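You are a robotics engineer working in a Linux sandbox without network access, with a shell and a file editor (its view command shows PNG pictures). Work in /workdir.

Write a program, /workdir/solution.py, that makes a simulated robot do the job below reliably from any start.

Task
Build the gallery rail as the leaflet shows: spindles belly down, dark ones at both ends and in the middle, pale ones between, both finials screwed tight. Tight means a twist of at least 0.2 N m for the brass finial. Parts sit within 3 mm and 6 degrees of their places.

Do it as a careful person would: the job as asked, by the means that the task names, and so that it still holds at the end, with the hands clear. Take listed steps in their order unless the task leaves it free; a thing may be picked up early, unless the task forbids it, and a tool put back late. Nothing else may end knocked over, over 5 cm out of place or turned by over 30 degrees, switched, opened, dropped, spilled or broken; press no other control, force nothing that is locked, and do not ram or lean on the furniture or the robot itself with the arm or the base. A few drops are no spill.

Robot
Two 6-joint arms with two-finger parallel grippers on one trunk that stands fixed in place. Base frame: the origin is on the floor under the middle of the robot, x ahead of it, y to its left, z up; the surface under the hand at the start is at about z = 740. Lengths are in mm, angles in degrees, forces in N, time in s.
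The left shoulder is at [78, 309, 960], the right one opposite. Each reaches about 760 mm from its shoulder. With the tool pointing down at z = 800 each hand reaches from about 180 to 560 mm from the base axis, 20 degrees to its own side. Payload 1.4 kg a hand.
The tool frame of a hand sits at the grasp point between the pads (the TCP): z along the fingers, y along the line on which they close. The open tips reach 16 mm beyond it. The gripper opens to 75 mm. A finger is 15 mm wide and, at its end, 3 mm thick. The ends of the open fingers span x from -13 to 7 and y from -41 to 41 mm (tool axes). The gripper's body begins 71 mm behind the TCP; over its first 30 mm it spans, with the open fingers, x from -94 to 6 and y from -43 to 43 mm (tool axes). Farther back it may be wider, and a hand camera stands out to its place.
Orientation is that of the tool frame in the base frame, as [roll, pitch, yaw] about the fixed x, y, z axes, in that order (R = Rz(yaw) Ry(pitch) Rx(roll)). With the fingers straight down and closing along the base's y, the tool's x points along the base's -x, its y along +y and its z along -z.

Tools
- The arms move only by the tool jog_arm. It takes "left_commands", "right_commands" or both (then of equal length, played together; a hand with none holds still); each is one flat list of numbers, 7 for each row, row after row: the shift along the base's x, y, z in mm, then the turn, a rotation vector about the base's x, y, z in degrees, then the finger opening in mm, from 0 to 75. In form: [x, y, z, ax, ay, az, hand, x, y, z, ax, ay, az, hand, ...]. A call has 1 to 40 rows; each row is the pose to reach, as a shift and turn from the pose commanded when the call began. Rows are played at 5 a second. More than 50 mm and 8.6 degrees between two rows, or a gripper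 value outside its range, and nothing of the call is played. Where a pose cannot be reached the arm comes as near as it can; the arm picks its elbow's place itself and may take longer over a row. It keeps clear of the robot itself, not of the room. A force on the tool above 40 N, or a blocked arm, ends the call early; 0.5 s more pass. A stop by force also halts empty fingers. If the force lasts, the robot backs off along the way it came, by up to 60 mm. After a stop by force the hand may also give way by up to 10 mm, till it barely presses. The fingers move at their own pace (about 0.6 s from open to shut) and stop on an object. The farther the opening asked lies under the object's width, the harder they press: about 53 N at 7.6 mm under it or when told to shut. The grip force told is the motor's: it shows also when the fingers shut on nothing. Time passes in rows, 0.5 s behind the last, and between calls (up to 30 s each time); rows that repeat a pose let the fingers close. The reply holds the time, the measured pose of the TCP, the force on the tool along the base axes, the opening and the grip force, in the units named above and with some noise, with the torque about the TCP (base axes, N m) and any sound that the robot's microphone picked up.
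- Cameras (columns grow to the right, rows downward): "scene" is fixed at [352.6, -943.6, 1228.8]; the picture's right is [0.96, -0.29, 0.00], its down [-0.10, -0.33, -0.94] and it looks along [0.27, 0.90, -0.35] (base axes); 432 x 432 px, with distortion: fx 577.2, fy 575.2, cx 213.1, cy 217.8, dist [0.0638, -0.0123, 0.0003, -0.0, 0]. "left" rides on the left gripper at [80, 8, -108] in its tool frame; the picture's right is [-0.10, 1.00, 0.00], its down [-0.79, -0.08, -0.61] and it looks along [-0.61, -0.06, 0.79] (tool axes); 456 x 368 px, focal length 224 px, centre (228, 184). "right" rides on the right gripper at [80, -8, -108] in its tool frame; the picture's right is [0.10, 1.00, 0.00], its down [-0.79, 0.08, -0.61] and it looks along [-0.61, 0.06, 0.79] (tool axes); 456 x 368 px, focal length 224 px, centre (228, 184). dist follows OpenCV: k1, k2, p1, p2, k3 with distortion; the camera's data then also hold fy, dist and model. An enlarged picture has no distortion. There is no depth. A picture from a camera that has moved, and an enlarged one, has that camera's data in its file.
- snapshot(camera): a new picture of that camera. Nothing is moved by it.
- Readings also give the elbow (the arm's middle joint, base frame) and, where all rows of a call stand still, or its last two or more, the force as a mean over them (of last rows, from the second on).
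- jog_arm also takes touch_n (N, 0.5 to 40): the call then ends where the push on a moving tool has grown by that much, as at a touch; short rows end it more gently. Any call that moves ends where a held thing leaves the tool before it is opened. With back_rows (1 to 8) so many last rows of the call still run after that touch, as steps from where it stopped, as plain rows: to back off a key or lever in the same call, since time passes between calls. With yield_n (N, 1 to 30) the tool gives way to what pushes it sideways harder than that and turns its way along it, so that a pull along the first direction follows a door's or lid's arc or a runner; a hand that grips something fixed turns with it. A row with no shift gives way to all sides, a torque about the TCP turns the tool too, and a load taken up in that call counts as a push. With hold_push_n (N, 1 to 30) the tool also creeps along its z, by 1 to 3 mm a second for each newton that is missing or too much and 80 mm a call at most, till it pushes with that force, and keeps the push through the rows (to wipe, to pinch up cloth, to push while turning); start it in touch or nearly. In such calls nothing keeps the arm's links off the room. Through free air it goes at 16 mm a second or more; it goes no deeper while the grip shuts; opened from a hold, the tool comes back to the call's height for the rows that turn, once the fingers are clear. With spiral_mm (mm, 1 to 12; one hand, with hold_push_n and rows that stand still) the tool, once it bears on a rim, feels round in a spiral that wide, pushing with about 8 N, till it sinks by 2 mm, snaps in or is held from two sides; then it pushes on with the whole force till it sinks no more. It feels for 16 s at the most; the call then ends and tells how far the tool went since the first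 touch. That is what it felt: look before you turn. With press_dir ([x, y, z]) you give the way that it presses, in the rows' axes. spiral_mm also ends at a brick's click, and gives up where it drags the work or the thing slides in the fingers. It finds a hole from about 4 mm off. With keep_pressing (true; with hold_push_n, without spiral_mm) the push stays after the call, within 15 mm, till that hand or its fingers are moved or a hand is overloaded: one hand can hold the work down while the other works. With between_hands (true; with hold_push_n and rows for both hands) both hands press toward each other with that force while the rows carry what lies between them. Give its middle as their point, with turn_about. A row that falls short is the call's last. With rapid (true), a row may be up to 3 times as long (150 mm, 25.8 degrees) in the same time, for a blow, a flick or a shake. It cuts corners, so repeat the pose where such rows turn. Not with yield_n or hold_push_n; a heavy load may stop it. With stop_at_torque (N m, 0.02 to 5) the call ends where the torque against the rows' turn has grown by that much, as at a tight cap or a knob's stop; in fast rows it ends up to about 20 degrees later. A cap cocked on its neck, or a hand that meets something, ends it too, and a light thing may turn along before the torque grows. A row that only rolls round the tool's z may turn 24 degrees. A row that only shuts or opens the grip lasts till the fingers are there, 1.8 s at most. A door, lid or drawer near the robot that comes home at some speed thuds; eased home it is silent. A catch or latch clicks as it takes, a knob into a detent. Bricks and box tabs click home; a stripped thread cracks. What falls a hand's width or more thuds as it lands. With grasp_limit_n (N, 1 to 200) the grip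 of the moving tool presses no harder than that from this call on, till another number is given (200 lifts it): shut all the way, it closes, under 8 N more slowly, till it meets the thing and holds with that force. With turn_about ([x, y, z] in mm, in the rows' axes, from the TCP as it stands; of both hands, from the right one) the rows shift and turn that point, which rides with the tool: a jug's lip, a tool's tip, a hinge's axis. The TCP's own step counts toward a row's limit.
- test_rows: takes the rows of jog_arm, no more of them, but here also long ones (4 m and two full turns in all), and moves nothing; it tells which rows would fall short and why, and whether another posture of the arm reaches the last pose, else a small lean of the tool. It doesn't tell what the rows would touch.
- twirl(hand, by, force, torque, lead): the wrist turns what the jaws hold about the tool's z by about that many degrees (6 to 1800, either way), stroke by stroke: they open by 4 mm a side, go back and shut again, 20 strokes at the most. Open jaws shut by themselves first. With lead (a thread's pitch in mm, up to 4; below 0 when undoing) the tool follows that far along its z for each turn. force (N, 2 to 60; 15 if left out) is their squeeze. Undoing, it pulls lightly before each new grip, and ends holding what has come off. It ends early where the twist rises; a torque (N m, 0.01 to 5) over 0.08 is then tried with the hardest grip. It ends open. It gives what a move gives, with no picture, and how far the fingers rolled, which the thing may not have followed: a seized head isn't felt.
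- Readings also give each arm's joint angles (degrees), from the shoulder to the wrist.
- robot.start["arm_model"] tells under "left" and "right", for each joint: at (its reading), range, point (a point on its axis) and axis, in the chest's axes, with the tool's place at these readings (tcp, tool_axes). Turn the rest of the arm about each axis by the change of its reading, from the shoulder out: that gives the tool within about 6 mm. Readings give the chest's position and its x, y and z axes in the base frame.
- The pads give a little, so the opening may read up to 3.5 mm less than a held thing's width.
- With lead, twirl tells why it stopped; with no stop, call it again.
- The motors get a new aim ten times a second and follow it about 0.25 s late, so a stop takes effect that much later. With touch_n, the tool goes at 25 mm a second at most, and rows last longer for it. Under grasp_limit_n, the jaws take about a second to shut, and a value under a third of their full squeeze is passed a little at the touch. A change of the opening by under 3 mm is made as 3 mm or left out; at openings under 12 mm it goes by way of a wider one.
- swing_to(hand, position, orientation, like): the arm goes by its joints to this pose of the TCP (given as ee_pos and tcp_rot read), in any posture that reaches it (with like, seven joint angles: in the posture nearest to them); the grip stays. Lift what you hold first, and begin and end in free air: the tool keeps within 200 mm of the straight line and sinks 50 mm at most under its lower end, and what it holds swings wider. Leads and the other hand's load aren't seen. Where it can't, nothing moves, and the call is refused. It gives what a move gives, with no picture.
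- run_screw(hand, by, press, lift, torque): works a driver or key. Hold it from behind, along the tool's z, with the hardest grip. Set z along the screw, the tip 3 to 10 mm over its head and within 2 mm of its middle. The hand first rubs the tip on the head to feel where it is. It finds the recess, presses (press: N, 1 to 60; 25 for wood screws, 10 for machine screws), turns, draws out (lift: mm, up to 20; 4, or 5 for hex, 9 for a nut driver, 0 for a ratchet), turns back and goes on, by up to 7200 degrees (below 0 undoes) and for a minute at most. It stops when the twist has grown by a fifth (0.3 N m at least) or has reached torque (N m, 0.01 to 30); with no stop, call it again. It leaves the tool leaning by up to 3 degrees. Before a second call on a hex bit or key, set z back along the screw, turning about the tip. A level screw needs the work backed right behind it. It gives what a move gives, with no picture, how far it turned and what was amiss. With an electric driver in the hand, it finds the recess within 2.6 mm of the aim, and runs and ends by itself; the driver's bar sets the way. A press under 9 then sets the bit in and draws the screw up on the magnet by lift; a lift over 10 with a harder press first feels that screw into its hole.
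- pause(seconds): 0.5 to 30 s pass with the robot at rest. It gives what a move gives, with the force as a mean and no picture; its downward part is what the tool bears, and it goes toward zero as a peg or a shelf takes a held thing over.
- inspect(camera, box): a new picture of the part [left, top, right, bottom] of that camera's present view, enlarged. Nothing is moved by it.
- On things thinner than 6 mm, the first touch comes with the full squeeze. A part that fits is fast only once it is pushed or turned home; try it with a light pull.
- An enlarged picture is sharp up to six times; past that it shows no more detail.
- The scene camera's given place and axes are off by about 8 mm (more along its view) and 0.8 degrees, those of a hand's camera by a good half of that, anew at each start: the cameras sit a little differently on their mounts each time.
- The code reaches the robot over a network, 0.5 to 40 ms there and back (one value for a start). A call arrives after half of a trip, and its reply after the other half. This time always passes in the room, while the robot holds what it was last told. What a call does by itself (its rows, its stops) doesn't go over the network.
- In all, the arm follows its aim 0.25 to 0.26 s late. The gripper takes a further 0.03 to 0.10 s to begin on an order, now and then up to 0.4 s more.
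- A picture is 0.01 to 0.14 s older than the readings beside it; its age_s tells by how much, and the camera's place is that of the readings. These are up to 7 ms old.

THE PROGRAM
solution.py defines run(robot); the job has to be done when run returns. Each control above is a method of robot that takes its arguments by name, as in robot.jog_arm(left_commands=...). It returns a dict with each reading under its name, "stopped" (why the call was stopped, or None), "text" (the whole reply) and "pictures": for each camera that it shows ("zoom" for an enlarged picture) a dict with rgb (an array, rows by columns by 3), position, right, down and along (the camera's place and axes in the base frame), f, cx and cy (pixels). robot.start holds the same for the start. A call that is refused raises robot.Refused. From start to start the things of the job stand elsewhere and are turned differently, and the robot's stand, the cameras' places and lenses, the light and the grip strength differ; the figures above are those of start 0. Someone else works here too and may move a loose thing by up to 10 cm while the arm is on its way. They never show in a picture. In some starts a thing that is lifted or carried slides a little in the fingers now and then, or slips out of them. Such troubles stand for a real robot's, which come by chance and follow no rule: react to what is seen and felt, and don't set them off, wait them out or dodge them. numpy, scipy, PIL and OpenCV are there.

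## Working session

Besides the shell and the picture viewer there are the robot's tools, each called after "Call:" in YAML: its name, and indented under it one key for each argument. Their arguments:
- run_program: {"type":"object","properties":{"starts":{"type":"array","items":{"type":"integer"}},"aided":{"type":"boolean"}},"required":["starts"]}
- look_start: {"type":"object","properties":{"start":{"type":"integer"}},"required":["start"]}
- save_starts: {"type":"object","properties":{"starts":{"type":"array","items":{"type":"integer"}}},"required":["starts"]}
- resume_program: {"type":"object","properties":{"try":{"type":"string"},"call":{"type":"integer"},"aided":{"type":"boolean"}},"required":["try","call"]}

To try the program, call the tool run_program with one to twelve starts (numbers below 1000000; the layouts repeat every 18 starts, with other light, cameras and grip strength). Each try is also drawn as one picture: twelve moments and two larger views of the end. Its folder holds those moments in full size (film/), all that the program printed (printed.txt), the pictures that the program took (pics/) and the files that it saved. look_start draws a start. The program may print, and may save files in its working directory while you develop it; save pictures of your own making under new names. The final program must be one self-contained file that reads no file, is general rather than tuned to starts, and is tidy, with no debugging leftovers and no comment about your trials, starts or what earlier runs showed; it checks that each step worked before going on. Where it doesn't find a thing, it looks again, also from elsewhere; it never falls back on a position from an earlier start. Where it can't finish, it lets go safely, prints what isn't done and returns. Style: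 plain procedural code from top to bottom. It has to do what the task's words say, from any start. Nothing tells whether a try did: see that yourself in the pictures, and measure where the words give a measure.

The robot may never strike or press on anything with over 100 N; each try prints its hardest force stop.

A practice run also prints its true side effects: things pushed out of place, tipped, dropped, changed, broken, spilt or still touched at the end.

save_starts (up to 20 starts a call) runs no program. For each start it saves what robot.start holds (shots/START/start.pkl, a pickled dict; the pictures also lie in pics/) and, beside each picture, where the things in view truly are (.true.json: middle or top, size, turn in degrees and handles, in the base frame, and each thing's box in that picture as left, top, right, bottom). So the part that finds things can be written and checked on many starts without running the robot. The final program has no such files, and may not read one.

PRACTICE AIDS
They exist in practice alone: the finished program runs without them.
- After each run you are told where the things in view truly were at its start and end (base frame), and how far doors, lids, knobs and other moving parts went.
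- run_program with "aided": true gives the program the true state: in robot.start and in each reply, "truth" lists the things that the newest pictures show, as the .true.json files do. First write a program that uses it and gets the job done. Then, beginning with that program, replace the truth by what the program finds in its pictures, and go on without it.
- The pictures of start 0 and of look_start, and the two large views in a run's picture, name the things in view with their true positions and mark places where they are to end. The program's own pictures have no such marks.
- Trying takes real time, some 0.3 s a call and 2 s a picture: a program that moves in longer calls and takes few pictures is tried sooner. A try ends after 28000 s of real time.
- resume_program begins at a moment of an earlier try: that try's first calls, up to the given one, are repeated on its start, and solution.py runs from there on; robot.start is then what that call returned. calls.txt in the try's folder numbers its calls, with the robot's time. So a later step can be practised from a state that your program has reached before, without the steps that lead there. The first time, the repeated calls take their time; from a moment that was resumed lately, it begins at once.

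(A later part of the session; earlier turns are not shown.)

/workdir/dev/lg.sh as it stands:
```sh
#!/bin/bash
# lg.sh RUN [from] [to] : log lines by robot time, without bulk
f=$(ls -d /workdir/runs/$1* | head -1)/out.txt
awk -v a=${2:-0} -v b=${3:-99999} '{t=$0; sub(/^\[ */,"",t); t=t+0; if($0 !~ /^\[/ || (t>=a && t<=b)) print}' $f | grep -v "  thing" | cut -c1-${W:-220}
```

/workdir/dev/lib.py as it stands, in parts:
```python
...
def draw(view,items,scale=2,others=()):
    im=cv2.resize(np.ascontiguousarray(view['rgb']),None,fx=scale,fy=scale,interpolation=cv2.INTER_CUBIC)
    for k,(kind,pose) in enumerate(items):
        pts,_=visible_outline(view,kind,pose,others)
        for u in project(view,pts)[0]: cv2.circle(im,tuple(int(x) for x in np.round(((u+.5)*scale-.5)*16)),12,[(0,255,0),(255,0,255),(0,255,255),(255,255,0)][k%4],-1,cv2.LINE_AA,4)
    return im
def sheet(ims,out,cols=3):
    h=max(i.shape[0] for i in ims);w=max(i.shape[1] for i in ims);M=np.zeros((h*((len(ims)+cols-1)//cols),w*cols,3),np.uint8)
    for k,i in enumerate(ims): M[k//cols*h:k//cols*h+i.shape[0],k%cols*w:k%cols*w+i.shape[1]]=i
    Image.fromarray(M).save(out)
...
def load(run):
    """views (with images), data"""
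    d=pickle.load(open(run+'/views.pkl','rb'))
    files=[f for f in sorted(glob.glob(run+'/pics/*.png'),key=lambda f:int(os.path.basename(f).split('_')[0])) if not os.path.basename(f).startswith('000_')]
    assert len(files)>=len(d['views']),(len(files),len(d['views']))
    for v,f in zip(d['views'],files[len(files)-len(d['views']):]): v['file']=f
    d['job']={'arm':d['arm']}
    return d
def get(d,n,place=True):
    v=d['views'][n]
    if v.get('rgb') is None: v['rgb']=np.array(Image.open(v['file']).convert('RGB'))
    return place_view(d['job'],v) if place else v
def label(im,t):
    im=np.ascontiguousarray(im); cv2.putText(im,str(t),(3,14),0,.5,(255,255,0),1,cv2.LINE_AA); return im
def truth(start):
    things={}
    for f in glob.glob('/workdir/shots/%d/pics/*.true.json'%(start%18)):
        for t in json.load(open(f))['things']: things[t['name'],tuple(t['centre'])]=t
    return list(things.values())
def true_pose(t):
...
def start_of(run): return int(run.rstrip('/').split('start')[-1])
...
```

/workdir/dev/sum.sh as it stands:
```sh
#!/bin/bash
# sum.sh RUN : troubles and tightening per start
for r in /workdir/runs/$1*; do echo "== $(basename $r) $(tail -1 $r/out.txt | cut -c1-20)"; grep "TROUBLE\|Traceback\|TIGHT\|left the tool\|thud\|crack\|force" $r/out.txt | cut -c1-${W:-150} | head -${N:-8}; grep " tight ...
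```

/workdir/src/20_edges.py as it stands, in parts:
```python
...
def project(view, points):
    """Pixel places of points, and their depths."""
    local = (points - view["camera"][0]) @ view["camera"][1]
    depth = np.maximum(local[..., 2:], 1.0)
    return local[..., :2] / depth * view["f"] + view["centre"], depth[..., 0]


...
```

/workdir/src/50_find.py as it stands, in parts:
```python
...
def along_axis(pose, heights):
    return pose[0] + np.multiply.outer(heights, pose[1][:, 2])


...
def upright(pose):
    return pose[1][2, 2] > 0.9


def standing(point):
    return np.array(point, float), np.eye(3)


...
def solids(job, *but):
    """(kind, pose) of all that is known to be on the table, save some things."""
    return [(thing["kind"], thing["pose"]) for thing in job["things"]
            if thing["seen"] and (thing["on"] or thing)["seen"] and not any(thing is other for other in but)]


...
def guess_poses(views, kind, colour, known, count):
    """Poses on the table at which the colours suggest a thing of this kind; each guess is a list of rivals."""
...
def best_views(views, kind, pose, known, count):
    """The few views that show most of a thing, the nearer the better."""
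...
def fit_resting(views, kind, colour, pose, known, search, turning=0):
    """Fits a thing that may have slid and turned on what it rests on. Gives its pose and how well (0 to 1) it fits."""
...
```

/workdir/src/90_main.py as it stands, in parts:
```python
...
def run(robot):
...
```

Call:
run_program:
  starts: [54,56,57,58,60,61]

```text
start 54: the program ran to its end; ended at 1647 s after 1351 calls; force stops 0; side effects: none; picture: runs/040_start54/film.png
truly, at the start (base frame, mm): bottom rail middle [662.0, -15.0, 798.0], turned -96.0 degrees; top rail middle [555.0, 2.0, 747.0], turned -94.0 degrees; end post middle [400.0, 56.0, 775.0], turned 37.0 degrees; end post middle [445.0, -205.0, 775.0], turned 162.0 degrees; dark spindle middle [478.0, 302.0, 797.0], turned -88.0 degrees; pale spindle middle [522.0, 304.0, 797.0], turned -88.0 degrees; pale spindle middle [521.0, -308.0, 797.0], turned -89.0 degrees; dark spindle middle [477.0, -309.0, 797.0], turned -89.0 degrees; dark spindle middle [566.0, 306.0, 797.0], turned -88.0 degrees; pale spindle middle [433.0, -310.0, 797.0], turned -89.0 degrees; pale spindle middle [609.0, 307.0, 797.0], turned -88.0 degrees; dark spindle middle [565.0, -307.0, 797.0], turned -89.0 degrees; brass finial middle [551.0, 377.0, 753.0], turned 33.0 degrees; brass finial middle [696.0, -361.0, 757.0], turned -68.0 degrees; spindle block middle [544.0, 305.0, 751.0], turned -88.0 degrees; spindle block middle [499.0, -308.0, 751.0], turned -89.0 degrees
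truly, at the end (base frame, mm): bottom rail middle [397.0, -93.0, 798.0], turned -62.0 degrees; top rail middle [398.0, -94.0, 837.0], turned -62.0 degrees; end post middle [296.0, 97.0, 795.0], turned 151.0 degrees; end post middle [498.0, -283.0, 795.0], turned -159.0 degrees; dark spindle middle [319.0, 54.0, 795.0], turned -64.0 degrees; pale spindle middle [341.0, 12.0, 795.0], turned -118.0 degrees; pale spindle middle [431.0, -157.0, 795.0], turned -23.0 degrees; dark spindle middle [476.0, -241.0, 795.0], turned -49.0 degrees; dark spindle middle [386.0, -72.0, 795.0], turned -97.0 degrees; pale spindle middle [454.0, -199.0, 795.0], turned -57.0 degrees; pale spindle middle [364.0, -30.0, 795.0], turned -80.0 degrees; dark spindle middle [409.0, -114.0, 795.0], turned -28.0 degrees; brass finial middle [296.0, 96.0, 861.0], turned 90.0 degrees; brass finial middle [499.0, -283.0, 861.0], turned 122.0 degrees; spindle block middle [505.0, -340.0, 751.0], turned -76.0 degrees; spindle block middle [540.0, 305.0, 751.0], turned -88.0 degrees
Looking again: a finial lies otherwise than it seemed.
Looking again: a finial isn't where it was.
The gallery rail is built, and both finials are tight.

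start 56: the program ran to its end; ended at 1333 s after 1119 calls; force stops 0; side effects: none; picture: runs/040_start56/film.png
truly, at the start (base frame, mm): bottom rail middle [541.0, -82.0, 798.0], turned -89.0 degrees; top rail middle [440.0, -79.0, 747.0], turned -93.0 degrees; end post middle [621.0, 86.0, 775.0], turned 100.0 degrees; end post middle [736.0, -357.0, 775.0], turned 25.0 degrees; dark spindle middle [450.0, 231.0, 797.0], turned -88.0 degrees; pale spindle middle [494.0, 233.0, 797.0], turned -88.0 degrees; pale spindle middle [513.0, -399.0, 797.0], turned -98.0 degrees; dark spindle middle [470.0, -393.0, 797.0], turned -98.0 degrees; dark spindle middle [538.0, 235.0, 797.0], turned -88.0 degrees; pale spindle middle [426.0, -387.0, 797.0], turned -98.0 degrees; pale spindle middle [582.0, 237.0, 797.0], turned -88.0 degrees; dark spindle middle [557.0, -405.0, 797.0], turned -98.0 degrees; brass finial middle [362.0, 245.0, 757.0], turned -58.0 degrees; brass finial middle [355.0, -424.0, 753.0], turned 70.0 degrees; spindle block middle [516.0, 234.0, 751.0], turned -88.0 degrees; spindle block middle [491.0, -396.0, 751.0], turned -98.0 degrees
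truly, at the end (base frame, mm): bottom rail middle [438.0, -62.0, 798.0], turned -91.0 degrees; top rail middle [438.0, -62.0, 837.0], turned -91.0 degrees; end post middle [440.0, 153.0, 795.0], turned 95.0 degrees; end post middle [436.0, -277.0, 795.0], turned 36.0 degrees; dark spindle middle [440.0, 105.0, 795.0], turned -103.0 degrees; pale spindle middle [439.0, 58.0, 795.0], turned -104.0 degrees; pale spindle middle [437.0, -133.0, 795.0], turned -53.0 degrees; dark spindle middle [436.0, -229.0, 795.0], turned -68.0 degrees; dark spindle middle [438.0, -38.0, 795.0], turned -120.0 degrees; pale spindle middle [437.0, -181.0, 795.0], turned -68.0 degrees; pale spindle middle [439.0, 10.0, 795.0], turned -132.0 degrees; dark spindle middle [438.0, -86.0, 795.0], turned -54.0 degrees; brass finial middle [441.0, 153.0, 861.0], turned 153.0 degrees; brass finial middle [435.0, -277.0, 861.0], turned 33.0 degrees; spindle block middle [488.0, -396.0, 751.0], turned -98.0 degrees; spindle block middle [514.0, 234.0, 751.0], turned -88.0 degrees
The gallery rail is built, and both finials are tight.

start 57: the program ran to its end; ended at 1424 s after 1180 calls; force stops 0; side effects: none; picture: runs/040_start57/film.png
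truly, at the start (base frame, mm): bottom rail middle [563.0, -80.0, 798.0], turned -92.0 degrees; top rail middle [461.0, -74.0, 747.0], turned -91.0 degrees; end post middle [347.0, 120.0, 775.0], turned 148.0 degrees; end post middle [628.0, -301.0, 775.0], turned -129.0 degrees; dark spindle middle [466.0, 235.0, 797.0], turned -92.0 degrees; pale spindle middle [510.0, 234.0, 797.0], turned -92.0 degrees; pale spindle middle [507.0, -417.0, 797.0], turned -105.0 degrees; dark spindle middle [464.0, -406.0, 797.0], turned -105.0 degrees; dark spindle middle [554.0, 232.0, 797.0], turned -92.0 degrees; pale spindle middle [422.0, -395.0, 797.0], turned -105.0 degrees; pale spindle middle [598.0, 231.0, 797.0], turned -92.0 degrees; dark spindle middle [549.0, -429.0, 797.0], turned -105.0 degrees; brass finial middle [580.0, 343.0, 757.0], turned -111.0 degrees; brass finial middle [405.0, -521.0, 757.0], turned -111.0 degrees; spindle block middle [486.0, -412.0, 751.0], turned -105.0 degrees; spindle block middle [532.0, 233.0, 751.0], turned -92.0 degrees
truly, at the end (base frame, mm): bottom rail middle [433.0, -56.0, 798.0], turned -91.0 degrees; top rail middle [433.0, -57.0, 837.0], turned -90.0 degrees; end post middle [435.0, 159.0, 795.0], turned 161.0 degrees; end post middle [432.0, -271.0, 795.0], turned -130.0 degrees; dark spindle middle [435.0, 111.0, 795.0], turned -108.0 degrees; pale spindle middle [434.0, 63.0, 795.0], turned -108.0 degrees; pale spindle middle [433.0, -128.0, 795.0], turned -60.0 degrees; dark spindle middle [432.0, -223.0, 795.0], turned -76.0 degrees; dark spindle middle [434.0, -32.0, 795.0], turned -126.0 degrees; pale spindle middle [432.0, -176.0, 795.0], turned -79.0 degrees; pale spindle middle [434.0, 15.0, 795.0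], turned -124.0 degrees; dark spindle middle [433.0, -80.0, 795.0], turned -61.0 degrees; brass finial middle [435.0, 159.0, 861.0], turned 113.0 degrees; brass finial middle [431.0, -271.0, 861.0], turned 123.0 degrees; spindle block middle [485.0, -411.0, 751.0], turned -105.0 degrees; spindle block middle [530.0, 233.0, 751.0], turned -92.0 degrees
The gallery rail is built, and both finials are tight.

start 58: the program ran to its end; ended at 1429 s after 1204 calls; force stops 0; side effects: none; picture: runs/040_start58/film.png
truly, at the start (base frame, mm): bottom rail middle [541.0, -85.0, 798.0], turned -82.0 degrees; top rail middle [412.0, -76.0, 747.0], turned -82.0 degrees; end post middle [561.0, 291.0, 775.0], turned 78.0 degrees; end post middle [341.0, -504.0, 775.0], turned -78.0 degrees; dark spindle middle [509.0, 199.0, 797.0], turned -86.0 degrees; pale spindle middle [552.0, 203.0, 797.0], turned -86.0 degrees; pale spindle middle [555.0, -402.0, 797.0], turned -91.0 degrees; dark spindle middle [511.0, -401.0, 797.0], turned -91.0 degrees; dark spindle middle [596.0, 206.0, 797.0], turned -86.0 degrees; pale spindle middle [467.0, -401.0, 797.0], turned -91.0 degrees; pale spindle middle [640.0, 209.0, 797.0], turned -86.0 degrees; dark spindle middle [599.0, -402.0, 797.0], turned -91.0 degrees; brass finial middle [478.0, 341.0, 757.0], turned -91.0 degrees; brass finial middle [511.0, -472.0, 757.0], turned -116.0 degrees; spindle block middle [574.0, 204.0, 751.0], turned -86.0 degrees; spindle block middle [533.0, -401.0, 751.0], turned -91.0 degrees
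truly, at the end (base frame, mm): bottom rail middle [458.0, -99.0, 798.0], turned -88.0 degrees; top rail middle [457.0, -100.0, 837.0], turned -88.0 degrees; end post middle [451.0, 115.0, 795.0], turned 38.0 degrees; end post middle [465.0, -314.0, 795.0], turned -22.0 degrees; dark spindle middle [452.0, 68.0, 795.0], turned -99.0 degrees; pale spindle middle [454.0, 20.0, 795.0], turned -115.0 degrees; pale spindle middle [460.0, -171.0, 795.0], turned -59.0 degrees; dark spindle middle [463.0, -267.0, 795.0], turned -75.0 degrees; dark spindle middle [457.0, -76.0, 795.0], turned -116.0 degrees; pale spindle middle [461.0, -219.0, 795.0], turned -60.0 degrees; pale spindle middle [455.0, -28.0, 795.0], turned -135.0 degrees; dark spindle middle [458.0, -123.0, 795.0], turned -46.0 degrees; brass finial middle [451.0, 116.0, 861.0], turned 110.0 degrees; brass finial middle [464.0, -314.0, 861.0], turned 131.0 degrees; spindle block middle [530.0, -402.0, 751.0], turned -90.0 degrees; spindle block middle [572.0, 204.0, 751.0], turned -86.0 degrees
The gallery rail is built, and both finials are tight.

start 60: the program ran to its end; ended at 1420 s after 1210 calls; force stops 0; side effects: none; picture: runs/040_start60/film.png
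truly, at the start (base frame, mm): bottom rail middle [552.0, -20.0, 798.0], turned -85.0 degrees; top rail middle [437.0, 10.0, 747.0], turned -100.0 degrees; end post middle [315.0, 289.0, 775.0], turned 29.0 degrees; end post middle [774.0, -261.0, 775.0], turned -41.0 degrees; dark spindle middle [467.0, 308.0, 797.0], turned -92.0 degrees; pale spindle middle [511.0, 307.0, 797.0], turned -92.0 degrees; pale spindle middle [535.0, -316.0, 797.0], turned -88.0 degrees; dark spindle middle [491.0, -317.0, 797.0], turned -88.0 degrees; dark spindle middle [555.0, 306.0, 797.0], turned -92.0 degrees; pale spindle middle [447.0, -319.0, 797.0], turned -88.0 degrees; pale spindle middle [599.0, 304.0, 797.0], turned -92.0 degrees; dark spindle middle [579.0, -314.0, 797.0], turned -88.0 degrees; brass finial middle [478.0, 390.0, 753.0], turned 48.0 degrees; brass finial middle [519.0, -445.0, 757.0], turned -61.0 degrees; spindle block middle [533.0, 306.0, 751.0], turned -92.0 degrees; spindle block middle [513.0, -317.0, 751.0], turned -88.0 degrees
truly, at the end (base frame, mm): bottom rail middle [446.0, 1.0, 798.0], turned -89.0 degrees; top rail middle [446.0, 0.0, 837.0], turned -89.0 degrees; end post middle [443.0, 216.0, 795.0], turned 53.0 degrees; end post middle [449.0, -214.0, 795.0], turned -24.0 degrees; dark spindle middle [443.0, 168.0, 795.0], turned -106.0 degrees; pale spindle middle [444.0, 120.0, 795.0], turned -121.0 degrees; pale spindle middle [447.0, -71.0, 795.0], turned -57.0 degrees; dark spindle middle [449.0, -166.0, 795.0], turned -71.0 degrees; dark spindle middle [446.0, 25.0, 795.0], turned -122.0 degrees; pale spindle middle [448.0, -119.0, 795.0], turned -57.0 degrees; pale spindle middle [445.0, 72.0, 795.0], turned -121.0 degrees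; dark spindle middle [446.0, -23.0, 795.0], turned -55.0 degrees; brass finial middle [442.0, 216.0, 861.0], turned 55.0 degrees; brass finial middle [450.0, -214.0, 861.0], turned 174.0 degrees; spindle block middle [510.0, -317.0, 751.0], turned -88.0 degrees; spindle block middle [531.0, 306.0, 751.0], turned -92.0 degrees
The gallery rail is built, and both finials are tight.

start 61: the program ran to its end; ended at 1447 s after 1188 calls; force stops 0; side effects: none; picture: runs/040_start61/film.png
truly, at the start (base frame, mm): bottom rail middle [599.0, -46.0, 798.0], turned -96.0 degrees; top rail middle [435.0, -55.0, 747.0], turned -89.0 degrees; end post middle [505.0, 189.0, 775.0], turned -50.0 degrees; end post middle [365.0, -156.0, 775.0], turned 176.0 degrees; dark spindle middle [522.0, 255.0, 797.0], turned -85.0 degrees; pale spindle middle [566.0, 259.0, 797.0], turned -85.0 degrees; pale spindle middle [581.0, -352.0, 797.0], turned -96.0 degrees; dark spindle middle [538.0, -347.0, 797.0], turned -96.0 degrees; dark spindle middle [609.0, 263.0, 797.0], turned -85.0 degrees; pale spindle middle [494.0, -343.0, 797.0], turned -96.0 degrees; pale spindle middle [653.0, 267.0, 797.0], turned -85.0 degrees; dark spindle middle [625.0, -357.0, 797.0], turned -96.0 degrees; brass finial middle [499.0, 374.0, 757.0], turned -56.0 degrees; brass finial middle [507.0, -430.0, 757.0], turned -89.0 degrees; spindle block middle [588.0, 261.0, 751.0], turned -85.0 degrees; spindle block middle [560.0, -350.0, 751.0], turned -96.0 degrees
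truly, at the end (base frame, mm): bottom rail middle [417.0, -22.0, 798.0], turned -89.0 degrees; top rail middle [416.0, -22.0, 837.0], turned -89.0 degrees; end post middle [413.0, 193.0, 795.0], turned -48.0 degrees; end post middle [419.0, -237.0, 795.0], turned 158.0 degrees; pale spindle middle [415.0, 98.0, 795.0], turned -114.0 degrees; pale spindle middle [418.0, -94.0, 795.0], turned -66.0 degrees; dark spindle middle [419.0, -189.0, 795.0], turned -81.0 degrees; dark spindle middle [416.0, 2.0, 795.0], turned -126.0 degrees; pale spindle middle [418.0, -141.0, 795.0], turned -65.0 degrees; pale spindle middle [416.0, 50.0, 795.0], turned -98.0 degrees; dark spindle middle [417.0, -46.0, 795.0], turned -67.0 degrees; brass finial middle [414.0, 193.0, 861.0], turned 162.0 degrees; brass finial middle [419.0, -237.0, 861.0], turned 139.0 degrees; spindle block middle [557.0, -350.0, 751.0], turned -96.0 degrees
The gallery rail is built, and both finials are tight.
```

```bash
cd /workdir && dev/sum.sh 040; grep -n "CHECKPOINT top" runs/040_start54/out.txt
```

```text
== 040_start54 [ 1642 c1349 v239]  
[ 1182 c1067 v170] TIGHT turns 6.34
[ 1196 c1070 v171] TROUBLE a finial lies otherwise than it seemed @ look_again < take < set_aside < bring < fit_part
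[ 1205 c1078 v173]    < jog_arm stopped in row 4 (left hand): the held thing left the tool; the commanded pose is now the measured one heard: thud|sto
[ 1272 c1123 v201] TROUBLE a finial isn't where it was @ look_again < take < set_aside < bring < fit_part
[ 1640 c1347 v239] TIGHT turns 6.46
   tighten n=18: 0.17 0.26 0.23 0.25 0.27 0.46
   tighten n=22: 0.28 0.32 0.34 0.29 0.32 0.35
== 040_start56 [ 1327 c1117 v174]  
[ 1011 c933 v162] TIGHT turns 6.39
[ 1325 c1115 v174] TIGHT turns 6.47
   tighten n=19: 0.28 0.28 0.27 0.31 0.33 0.34
   tighten n=25: 0.28 0.32 0.28 0.33 0.33 0.35
== 040_start57 [ 1418 c1178 v178]  
[ 1072 c970 v166] TIGHT turns 6.35
[ 1416 c1176 v178] TIGHT turns 6.45
   tighten n=17: 0.25 0.26 0.30 0.33 0.32 0.44
   tighten n=25: 0.22 0.28 0.28 0.32 0.35 0.34
== 040_start58 [ 1424 c1202 v178]  
[ 1080 c988 v162] TIGHT turns 6.38
[ 1422 c1200 v178] TIGHT turns 6.33
   tighten n=15: 0.26 0.30 0.30 0.30 0.26 0.42
   tighten n=18: 0.26 0.25 0.21 0.31 0.32 0.35
== 040_start60 [ 1415 c1208 v176]  
[ 1124 c1033 v164] TIGHT turns 6.37
[ 1413 c1206 v176] TIGHT turns 6.48
   tighten n=18: 0.29 0.24 0.23 0.29 0.34 0.36
   tighten n=8: 0.25 0.32 0.31 0.31 0.33 0.34
== 040_start61 [ 1442 c1186 v178]  
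[ 1128 c1004 v166] TIGHT turns 6.36
[ 1440 c1184 v178] TIGHT turns 6.41
   tighten n=19: 0.30 0.27 0.27 0.32 0.36 0.34
   tighten n=20: 0.23 0.25 0.26 0.29 0.27 0.41
328:[  822 c845 v156] CHECKPOINT top 845
```

View /workdir/runs/040_start61/film.png

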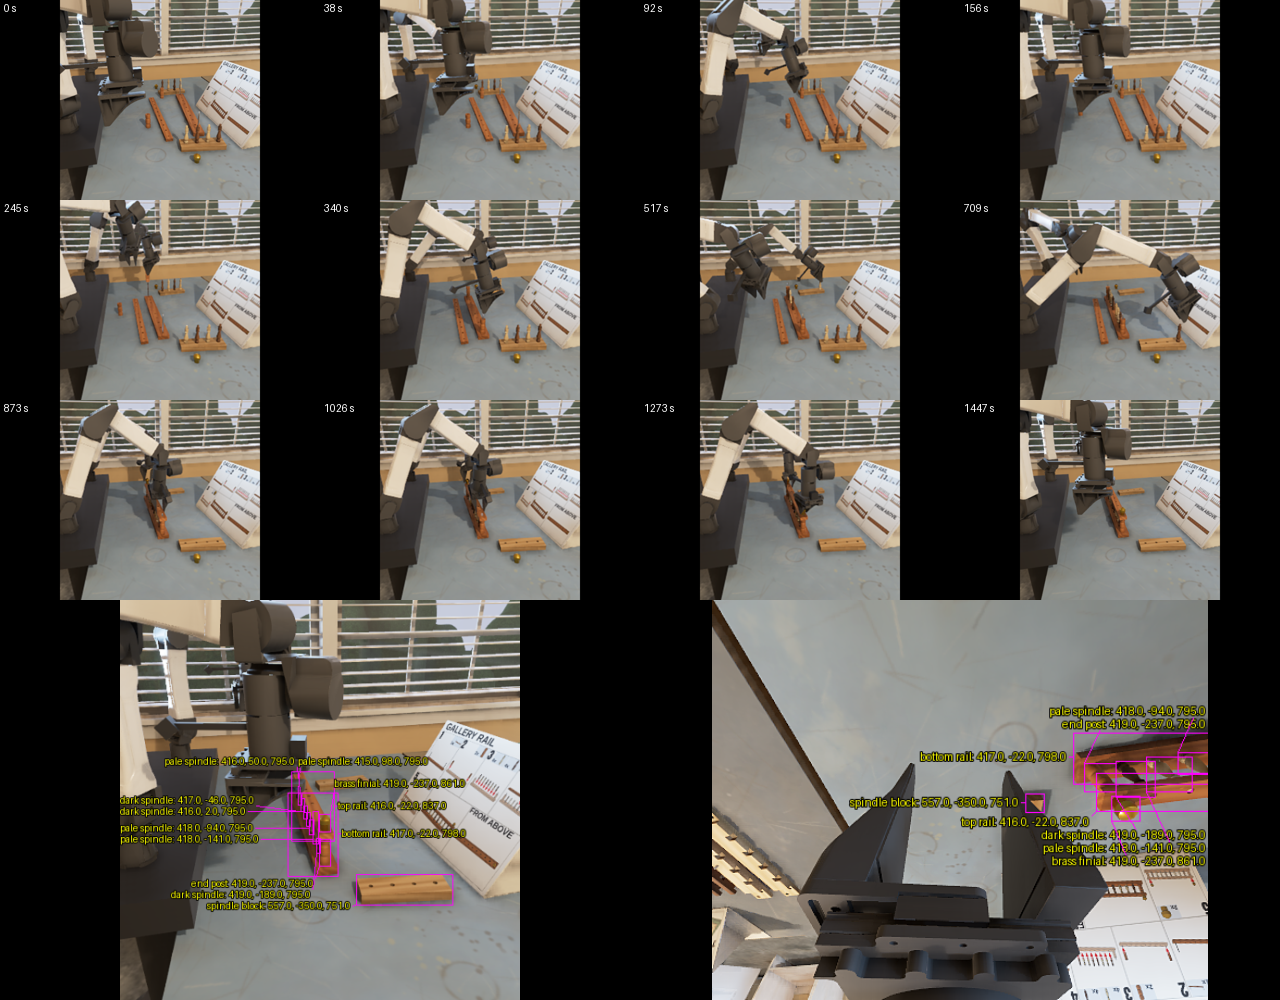

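```bash
cd /workdir && W=260 dev/lg.sh 040_start54 1170 1400 | grep -v "thing \(spindle\|post\|rod\)" | head -70
```

```text
[ 1178 c1064 v170]     tighten idle 0.05 57:0.13(-1,-0) 52:0.15(-1,-0) 48:0.16(-1,-0) 43:0.17(-1,-0) 38:0.17(-1,-0) 33:0.15(-0,-0) 28:0.26(-1,-0) 23:0.23(-1,-0) 18:0.19(-0,-0) 13:0.23(-1,-0) 8:0.24(0,-1) 3:0.24(-0,-1) -2:0.17(-1,-1) -7:0.26(-1,-1) -11:0.23(-0,
[ 1181 c1066 v170]     fingers {'left': 40.0, 'right': 46.0} [(array([435. , 216.7, 867.3]), array([-0.2, -0.3,  0.9]), 39.5, 0.0), (array([ 434.3, -168.2,  851.2]), array([1.7, 0.4, 1.3]), 46.1, 0.0)]
[ 1182 c1067 v170] TIGHT turns 6.34
[ 1182 c1067 v170] CHECKPOINT tight 1067
[ 1182 c1067 v170] > take ('right', 'finial', 'brass', '[ 693.9 -359.9  758.2] yaw 23 pitch 45', '->', '[ 327.7 -464.8  758.2] yaw -60 pitch 45', np.float64(22.8))
[ 1196 c1070 v171]     fit fit_resting finial v170 share 0.26 n 37 moved [ 3.69 -0.86  0.  ] turn [-0.    0.    1.89]
[ 1196 c1070 v171]     resting look_again finial brass fit 0.42
[ 1196 c1070 v171]     fit fit_resting finial v170 share 0.46 n 66 moved [4.52 0.96 0.  ] turn [-0.    0.    5.18]
[ 1196 c1070 v171]     resting look_again finial brass fit 0.57
[ 1196 c1070 v171] TROUBLE a finial lies otherwise than it seemed @ look_again < take < set_aside < bring < fit_part
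[ 1198 c1072 v171]     fingers {'left': 53.5, 'right': 54.1} [(array([434.7, 216.9, 880.3]), array([ 0.4, -0.1,  0.1]), 53.5, 0.0), (array([ 691.3, -354.8,  824.1]), array([0.1, 0.4, 1.4]), 54.1, 0.1)]
[ 1205 c1078 v173]    < jog_arm stopped in row 4 (left hand): the held thing left the tool; the commanded pose is now the measured one heard: thud|stopped in row 4 (left hand): the held thing left the tool; the commanded pose is now the measured one
[ 1252 c1118 v199]     resting find_in_seats finial brass fit 0.00
[ 1252 c1118 v199] CHECKPOINT round 1118
[ 1252 c1118 v199] > take ('right', 'finial', 'brass', '[ 694.4 -360.3  758.2] yaw 22 pitch 45', '->', '[ 327.8 -464.8  758.2] yaw -60 pitch 45', np.float64(21.2))
[ 1270 c1121 v200]     fit fit_resting finial v199 share 0.37 n 53 moved [ 1.89 -0.84  0.  ] turn [-0.   -0.   -0.73]
[ 1270 c1121 v200]     resting look_again finial brass fit 0.51
[ 1270 c1121 v200]     fit fit_resting finial v199 share 0.42 n 61 moved [4.09 0.71 0.  ] turn [-0.    0.    0.49]
[ 1270 c1121 v200]     resting look_again finial brass fit 0.54
[ 1272 c1123 v201]     fit fit_resting finial v200 share 0.09 n 14 moved [ 1.12 -0.4   0.  ] turn [ 0.   -0.    4.43]
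[ 1272 c1123 v201]     resting look_again finial brass fit 0.09
[ 1272 c1123 v201] TROUBLE a finial isn't where it was @ look_again < take < set_aside < bring < fit_part
[ 1273 c1125 v201]     fingers {'left': 14.0, 'right': 54.0} [(array([272.8, 441.2, 999.2]), array([-0.2, -0.2,  0.3]), 14.0, 0.1), (array([ 697.2, -357.4,  765.1]), array([-0.4,  0.1, -0.2]), 54.0, 0.1)]
[ 1327 c1169 v229]     resting find_in_seats finial brass fit 0.00
[ 1327 c1169 v229] CHECKPOINT round 1169
[ 1327 c1169 v229] > take ('right', 'finial', 'brass', '[ 683.2 -364.5  763. ] yaw 15 pitch 43', '->', '[ 485.5 -289.6  873. ] yaw 0 pitch 43', np.float64(12.3))
[ 1336 c1172 v230]     fit fit_resting finial v229 share 0.97 n 149 moved [ 1.61 -1.18  0.  ] turn [0. 0. 0.]
[ 1336 c1172 v230]     resting look_again finial brass fit 0.89
[ 1338 c1174 v231]     fit fit_resting finial v230 share 0.68 n 84 moved [-0.73 -0.07  0.  ] turn [0. 0. 0.]
[ 1338 c1174 v231]     resting look_again finial brass fit 0.75
[ 1341 c1178 v231]     creep 2 True 5 1.0,2.2,13.1 0.2,1.0,6.6 -0.0,0.7,5.2 -0.8,0.0,3.0 -0.6,-0.3,1.7 lag 1.2
[ 1342 c1179 v231]     fingers {'right': 0} [(array([ 683.4, -366.1,  764.7]), array([2.3, 0.1, 0.2]), 24.5, 53.0)]
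[ 1345 c1183 v231]     ease_up -0.2,-0.1,0.7 -1.0,0.1,0.6 -2.7,0.5,1.1 -2.0,0.5,6.7
[ 1354 c1189 v233]     fit sight top v231 share 0.68 n 84 moved [0.53 2.06 1.48] turn [0.   0.   0.09]
[ 1354 c1189 v233]     fit sight top v231 share 0.68 n 84 moved [0.53 2.06 1.48] turn [0.   0.   0.09]
[ 1354 c1189 v233]     fit sight top v232 share 0.82 n 102 moved [ 0.16  0.21 -0.15] turn [ 0.    0.   -0.11]
[ 1354 c1189 v233]     fit fit_load finial v231 share 0.91 n 129 moved [-0.05 -0.14 -0.62] turn [-0.14  0.45 -0.  ]
[ 1354 c1189 v233]     fit sight rod v231 share 0.58 n 38 moved [-0.32 -0.2   0.  ] turn [0. 0. 0.]
[ 1354 c1189 v233]     sight foot [-4.3 -2.3  9.1] tilt [1.6 0.4] mouth [ 485.7 -287.7  856.5]
[ 1365 c1204 v233]     creep -2.5 True 15 -4.0,-1.8,9.2 -1.9,-1.4,9.7 0.4,-0.3,5.0 0.9,-0.4,3.3 0.6,-0.3,2.8 -0.6,0.1,1.4 -0.4,0.2,1.3 -0.0,0.4,0.5 1.0,0.4,0.1 0.8,0.3,-0.3 -0.6,0.2,-1.3 -0.5,0.3,-1.5 -0.1,0.3,-2.2 -0.2,0.2,-2.0 -0.4,0.1,-3.6 lag -3.5
[ 1365 c1204 v233]     creep 1.5 True 1 -0.4,0.1,1.4 lag -3.5
[ 1365 c1206 v235]     fit sight top v233 share 0.63 n 74 moved [0.16 2.16 0.85] turn [0.   0.   0.08]
[ 1365 c1206 v235]     fit sight top v233 share 0.64 n 75 moved [0.16 2.16 0.85] turn [0.   0.   0.08]
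[ 1365 c1206 v235]     fit sight top v234 share 0.80 n 98 moved [ 0.29 -0.11  0.39] turn [ 0.    0.   -0.02]
[ 1365 c1206 v235]     fit fit_load finial v233 share 0.88 n 126 moved [-0.06 -0.06 -0.35] turn [-0.09 -0.32 -0.  ]
[ 1365 c1206 v235]     fit sight rod v233 share 0.50 n 10 moved [-0.26 -0.26  0.  ] turn [0. 0. 0.]
[ 1365 c1206 v235]     sight foot [-0.4 -0.2 -3.3] tilt [-1.   0.1] mouth [ 485.6 -287.4  855.9]
[ 1371 c1210 v235]     fingers {'right': 40.0} [(array([ 486.5, -288.2,  875.4]), array([-0.3,  0.3, -0.6]), 40.6, 0.0)]
[ 1372 c1213 v237]     fit fit_resting finial v235 share 0.40 n 55 moved [0.39 0.46 0.  ] turn [0. 0. 0.]
[ 1372 c1213 v237]     resting <genexpr> finial brass fit 0.17
[ 1372 c1213 v237]     fit fit_resting finial v236 share 0.57 n 67 moved [2.65 2.03 0.  ] turn [0. 0. 0.]
[ 1372 c1213 v237]     resting <genexpr> finial brass fit 0.69
[ 1372 c1213 v237] CHECKPOINT finial 1213
[ 1380 c1217 v238]     fit look_at_rail top v237 share 0.71 n 175 moved [0.72 0.86 0.  ] turn [0.   0.   0.15]
[ 1386 c1225 v238]     creep 2 True 9 -0.7,-0.3,36.5 0.4,-1.1,30.2 -0.4,-0.5,22.5 -0.6,-0.1,15.8 -0.3,-0.3,9.6 0.1,-0.3,5.6 0.1,-0.1,4.5 -0.4,0.2,3.3 -0.0,0.2,1.8 lag 1.7
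[ 1387 c1226 v238]     fingers {'left': 0} [(array([308.2,  52.8, 851.4]), array([ 0.1, -0.2, -0.4]), 31.4, 52.7)]
[ 1391 c1228 v239]     fit look_at_rail top v238 share 0.88 n 114 moved [2.01 2.13 0.  ] turn [0.   0.   0.39]
[ 1399 c1239 v239]     creep 2 True 12 -3.1,-2.5,33.0 -0.7,-1.3,25.0 1.3,-0.9,20.0 0.1,-1.0,11.5 -0.8,0.9,6.8 -0.5,1.0,5.5 -0.2,1.0,5.1 -0.1,-0.1,5.0 -0.0,-0.1,3.9 0.5,0.2,3.5 0.3,0.1,2.2 0.6,0.4,0.9 lag 1.0
[ 1400 c1240 v239]     fingers {'right': 0} [(array([ 488.1, -287. ,  870.9]), array([-0.8, -0.2, -1.3]), 24.7, 53.3)]
```

View /workdir/runs/040_start54/film.png

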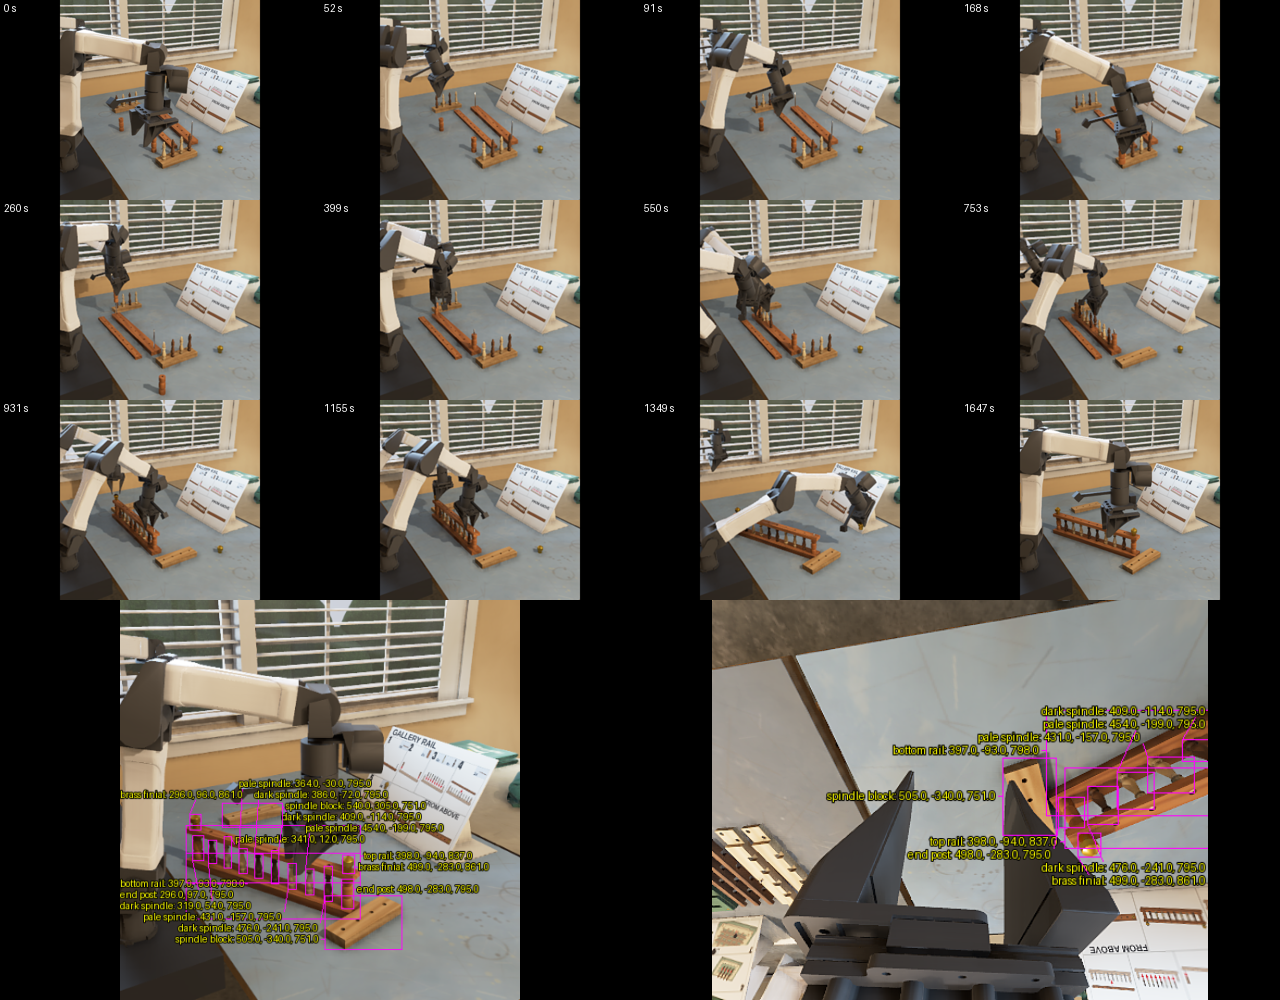

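```bash
cd /workdir && cat > dev/s1.py <<'EOF'
exec(open('dev/lib.py').read())
d=load('runs/040_start54')
import re
for ck,rng in ((1118,range(171,199)),(1169,range(201,229))):
    job=pickle.load(open('runs/040_start54/ck_%d.pkl'%ck,'rb')); V=[get(d,n) for n in rng]
    fin=[t for t in job['things'] if t['kind']=='finial' and not t['seat']][0]; known=solids(job,fin)
    print(fin['pose'][0],fin['pose'][1][:,2])
    for rivals in guess_poses(V,'finial','brass',known,3):
        r=[fit_resting(V,'finial','brass',p,known,6,24 if len(rivals)>2 else 10) for p in rivals]
        print(' guess',along_axis(rivals[0],17).round(0),[(round(f,2)) for p,f in r],along_axis(max(r,key=lambda x:x[1])[0],17).round(0))
    p=standing([685,-365,740]); print(fit_resting(V,'finial','brass',p,known,6,10))
    bv=best_views(V,'finial',p,known,3); ims=[]
    for v in bv:
        u=project(v,along_axis(p,17))[0].astype(int); im=draw(v,[('finial',fit_resting([v],'finial','brass',p,known,6,10)[0]),('finial',fit_resting([v],'finial','brass',fin['pose'],known,6,10)[0])],5)
        ims.append(label(im[max(0,u[1]*5-150):u[1]*5+150,max(0,u[0]*5-150):u[0]*5+150],v['n']))
    if ck==1118: allims=ims
sheet(allims+[get(d,170)['rgb'],get(d,199)['rgb'],get(d,229)['rgb']],'out/a.png')
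EOF
python3 dev/s1.py; grep "thing finial" runs/040_start54/out.txt
```

```text
[ 673.05 -368.91  752.5 ] [0.93 0.37 0.  ]
 guess [ 683. -364.  757.] [np.float64(0.77)] [ 684. -365.  757.]
 guess [ 689. -364.  752.] [np.float64(0.47), np.float64(0.46), np.float64(0.36), np.float64(0.54), np.float64(0.8), np.float64(0.66), np.float64(0.38), np.float64(0.38)] [ 689. -363.  752.]
((array([ 684.02, -364.5 ,  740.  ]), array([[1., 0., 0.],
       [0., 1., 0.],
       [0., 0., 1.]])), np.float64(0.7654144799141972))
[ 683.16 -364.54  740.  ] [0. 0. 1.]
 guess [ 683. -364.  757.] [np.float64(0.79)] [ 683. -365.  757.]
 guess [ 689. -364.  752.] [np.float64(0.45), np.float64(0.42), np.float64(0.36), np.float64(0.6), np.float64(0.63), np.float64(0.52), np.float64(0.29), np.float64(0.42)] [ 689. -366.  752.]
((array([ 683.16, -364.54,  740.  ]), array([[1., 0., 0.],
       [0., 1., 0.],
       [0., 0., 1.]])), np.float64(0.7910354533301914))
[   95 c91 v60]   thing finial brass (array([ 672.7, -368.9,  752.5]), 'LYING 23', 23)  
[   95 c91 v60]   thing finial brass (array([530. , 364.2, 752.5]), 'LYING 34', 34)  
[ 1252 c1118 v199]   thing finial brass (array([ 673.1, -368.9,  752.5]), 'LYING 22', 22)  
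[ 1252 c1118 v199]   thing finial brass (array([271.9, 119.1, 844. ]), 'up', 118)  done
[ 1327 c1169 v229]   thing finial brass (array([ 683.2, -364.5,  740. ]), 'up', 0)  
[ 1327 c1169 v229]   thing finial brass (array([286.7,  91.7, 844. ]), 'up', 118)  done
```

View /workdir/out/a.png

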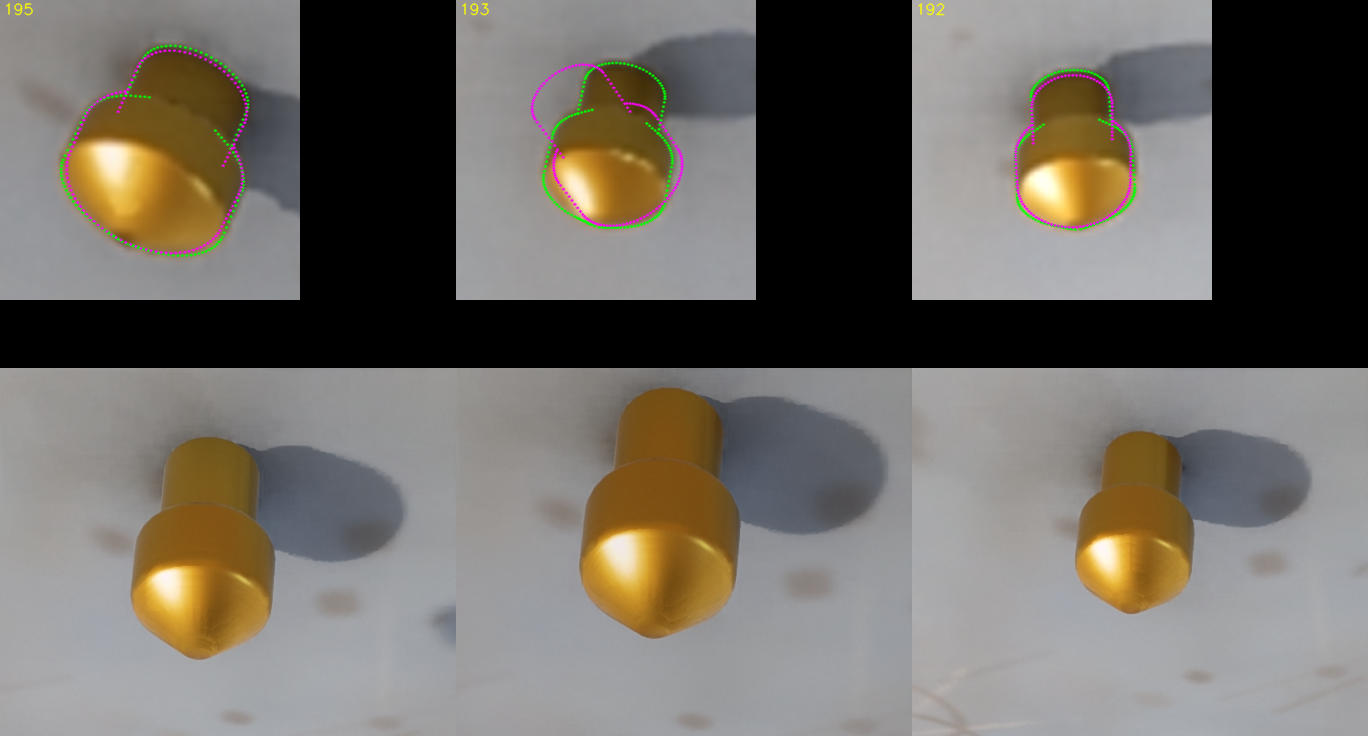

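```bash
cd /workdir && cat > dev/s2.py <<'EOF'
# margins between right and wrong rests of finials in the first survey
exec(open('dev/lib.py').read())
from multiprocessing import Pool
def one(run):
    try:
        d=load(run); cks=sorted(glob.glob(run+'/ck_*.pkl'),key=lambda f:int(f.split('ck_')[1][:-4])); job=pickle.load(open(cks[0],'rb'))
    except Exception as e: return []
    call=int(cks[0].split('ck_')[1][:-4])
    if call>140 or 'grey' not in d['arm']['left']: return []
    V=[get(d,n) for n,v in enumerate(d['views']) if v['call']<=call and 440<v['f']<460]
    T=[true_pose(t)[1] for t in truth(start_of(run)) if 'finial' in t['name']]
    known=solids(job,*[t for t in job['things'] if t['kind']=='finial']); out=[]
    G=guess_poses(V,'finial','brass',known,4); res=[]
    for rivals in G:
        r=max((fit_resting(V,'finial','brass',p,known,6,24 if len(rivals)>2 else 10) for p in rivals),key=lambda x:x[1])
        res.append((r[0],r[1],fit_resting(V,'finial','brass',r[0],known,4,0)[1]))
    for t in T:
        near=[r for r in res if np.linalg.norm(along_axis(r[0],17)-along_axis(t,17))<45]
        right=[r for r in near if r[0][1][:,2]@t[1][:,2]>0.9]; wrong=[r for r in near if r[0][1][:,2]@t[1][:,2]<=0.9]
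        f=lambda rs,i:max([r[i] for r in rs],default=0)
        out.append('%s %s %s  first %.2f/%.2f  again %.2f/%.2f'%(run[5:],t[0].round(),'up' if upright(t) else 'ly',f(right,1),f(wrong,1),f(right,2),f(wrong,2)))
    return out
cv2.setNumThreads(1)
with Pool(4) as p:
    for o in p.map(one,sorted(glob.glob('runs/03[4-6]*')+glob.glob('runs/04*'))):
        for l in o: print(l)
EOF
nproc; time python3 dev/s2.py
```

```text
2
035_start38 [362. 245. 740.] up  first 0.82/0.55  again 0.82/0.56
035_start38 [ 349. -440.  753.] ly  first 0.80/0.41  again 0.80/0.35
035_start42 [466. 377. 753.] ly  first 0.84/0.48  again 0.84/0.44
035_start42 [ 519. -445.  740.] up  first 0.86/0.67  again 0.86/0.63
035_start49 [339. 311. 753.] ly  first 0.89/0.39  again 0.89/0.32
035_start49 [ 487. -404.  740.] up  first 0.81/0.73  again 0.81/0.67
036_start37 [452. 356. 753.] ly  first 0.89/0.46  again 0.85/0.37
036_start37 [ 529. -432.  753.] ly  first 0.85/0.45  again 0.85/0.44
036_start41 [459. 410. 753.] ly  first 0.87/0.39  again 0.87/0.34
036_start41 [ 400. -296.  740.] up  first 0.87/0.72  again 0.87/0.57
036_start44 [458. 389. 753.] ly  first 0.82/0.47  again 0.81/0.43
036_start44 [ 498. -402.  753.] ly  first 0.78/0.48  again 0.78/0.36
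036_start48 [485. 486. 740.] up  first 0.83/0.61  again 0.83/0.54
036_start48 [ 597. -371.  740.] up  first 0.85/0.71  again 0.85/0.52
036_start51 [520. 391. 740.] up  first 0.80/0.59  again 0.80/0.44
036_start51 [ 518. -405.  740.] up  first 0.81/0.52  again 0.81/0.44
036_start52 [458. 371. 740.] up  first 0.84/0.54  again 0.84/0.35
036_start52 [ 390. -447.  753.] ly  first 0.69/0.42  again 0.69/0.41
040_start54 [536. 367. 753.] ly  first 0.76/0.47  again 0.77/0.09
040_start54 [ 696. -361.  740.] up  first 0.78/0.79  again 0.78/0.44
040_start56 [362. 245. 740.] up  first 0.80/0.60  again 0.80/0.57
040_start56 [ 349. -440.  753.] ly  first 0.80/0.40  again 0.80/0.43
040_start57 [580. 343. 740.] up  first 0.85/0.67  again 0.85/0.46
040_start57 [ 405. -521.  740.] up  first 0.77/0.63  again 0.77/0.54
040_start58 [478. 341. 740.] up  first 0.83/0.54  again 0.83/0.41
040_start58 [ 511. -472.  740.] up  first 0.78/0.76  again 0.78/0.62
040_start60 [466. 377. 753.] ly  first 0.83/0.48  again 0.83/0.45
040_start60 [ 519. -445.  740.] up  first 0.86/0.76  again 0.86/0.67
040_start61 [499. 374. 740.] up  first 0.79/0.57  again 0.79/0.40
040_start61 [ 507. -430.  740.] up  first 0.86/0.69  again 0.85/0.65
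real	0m23.882s
user	0m45.474s
sys	0m1.341s
```

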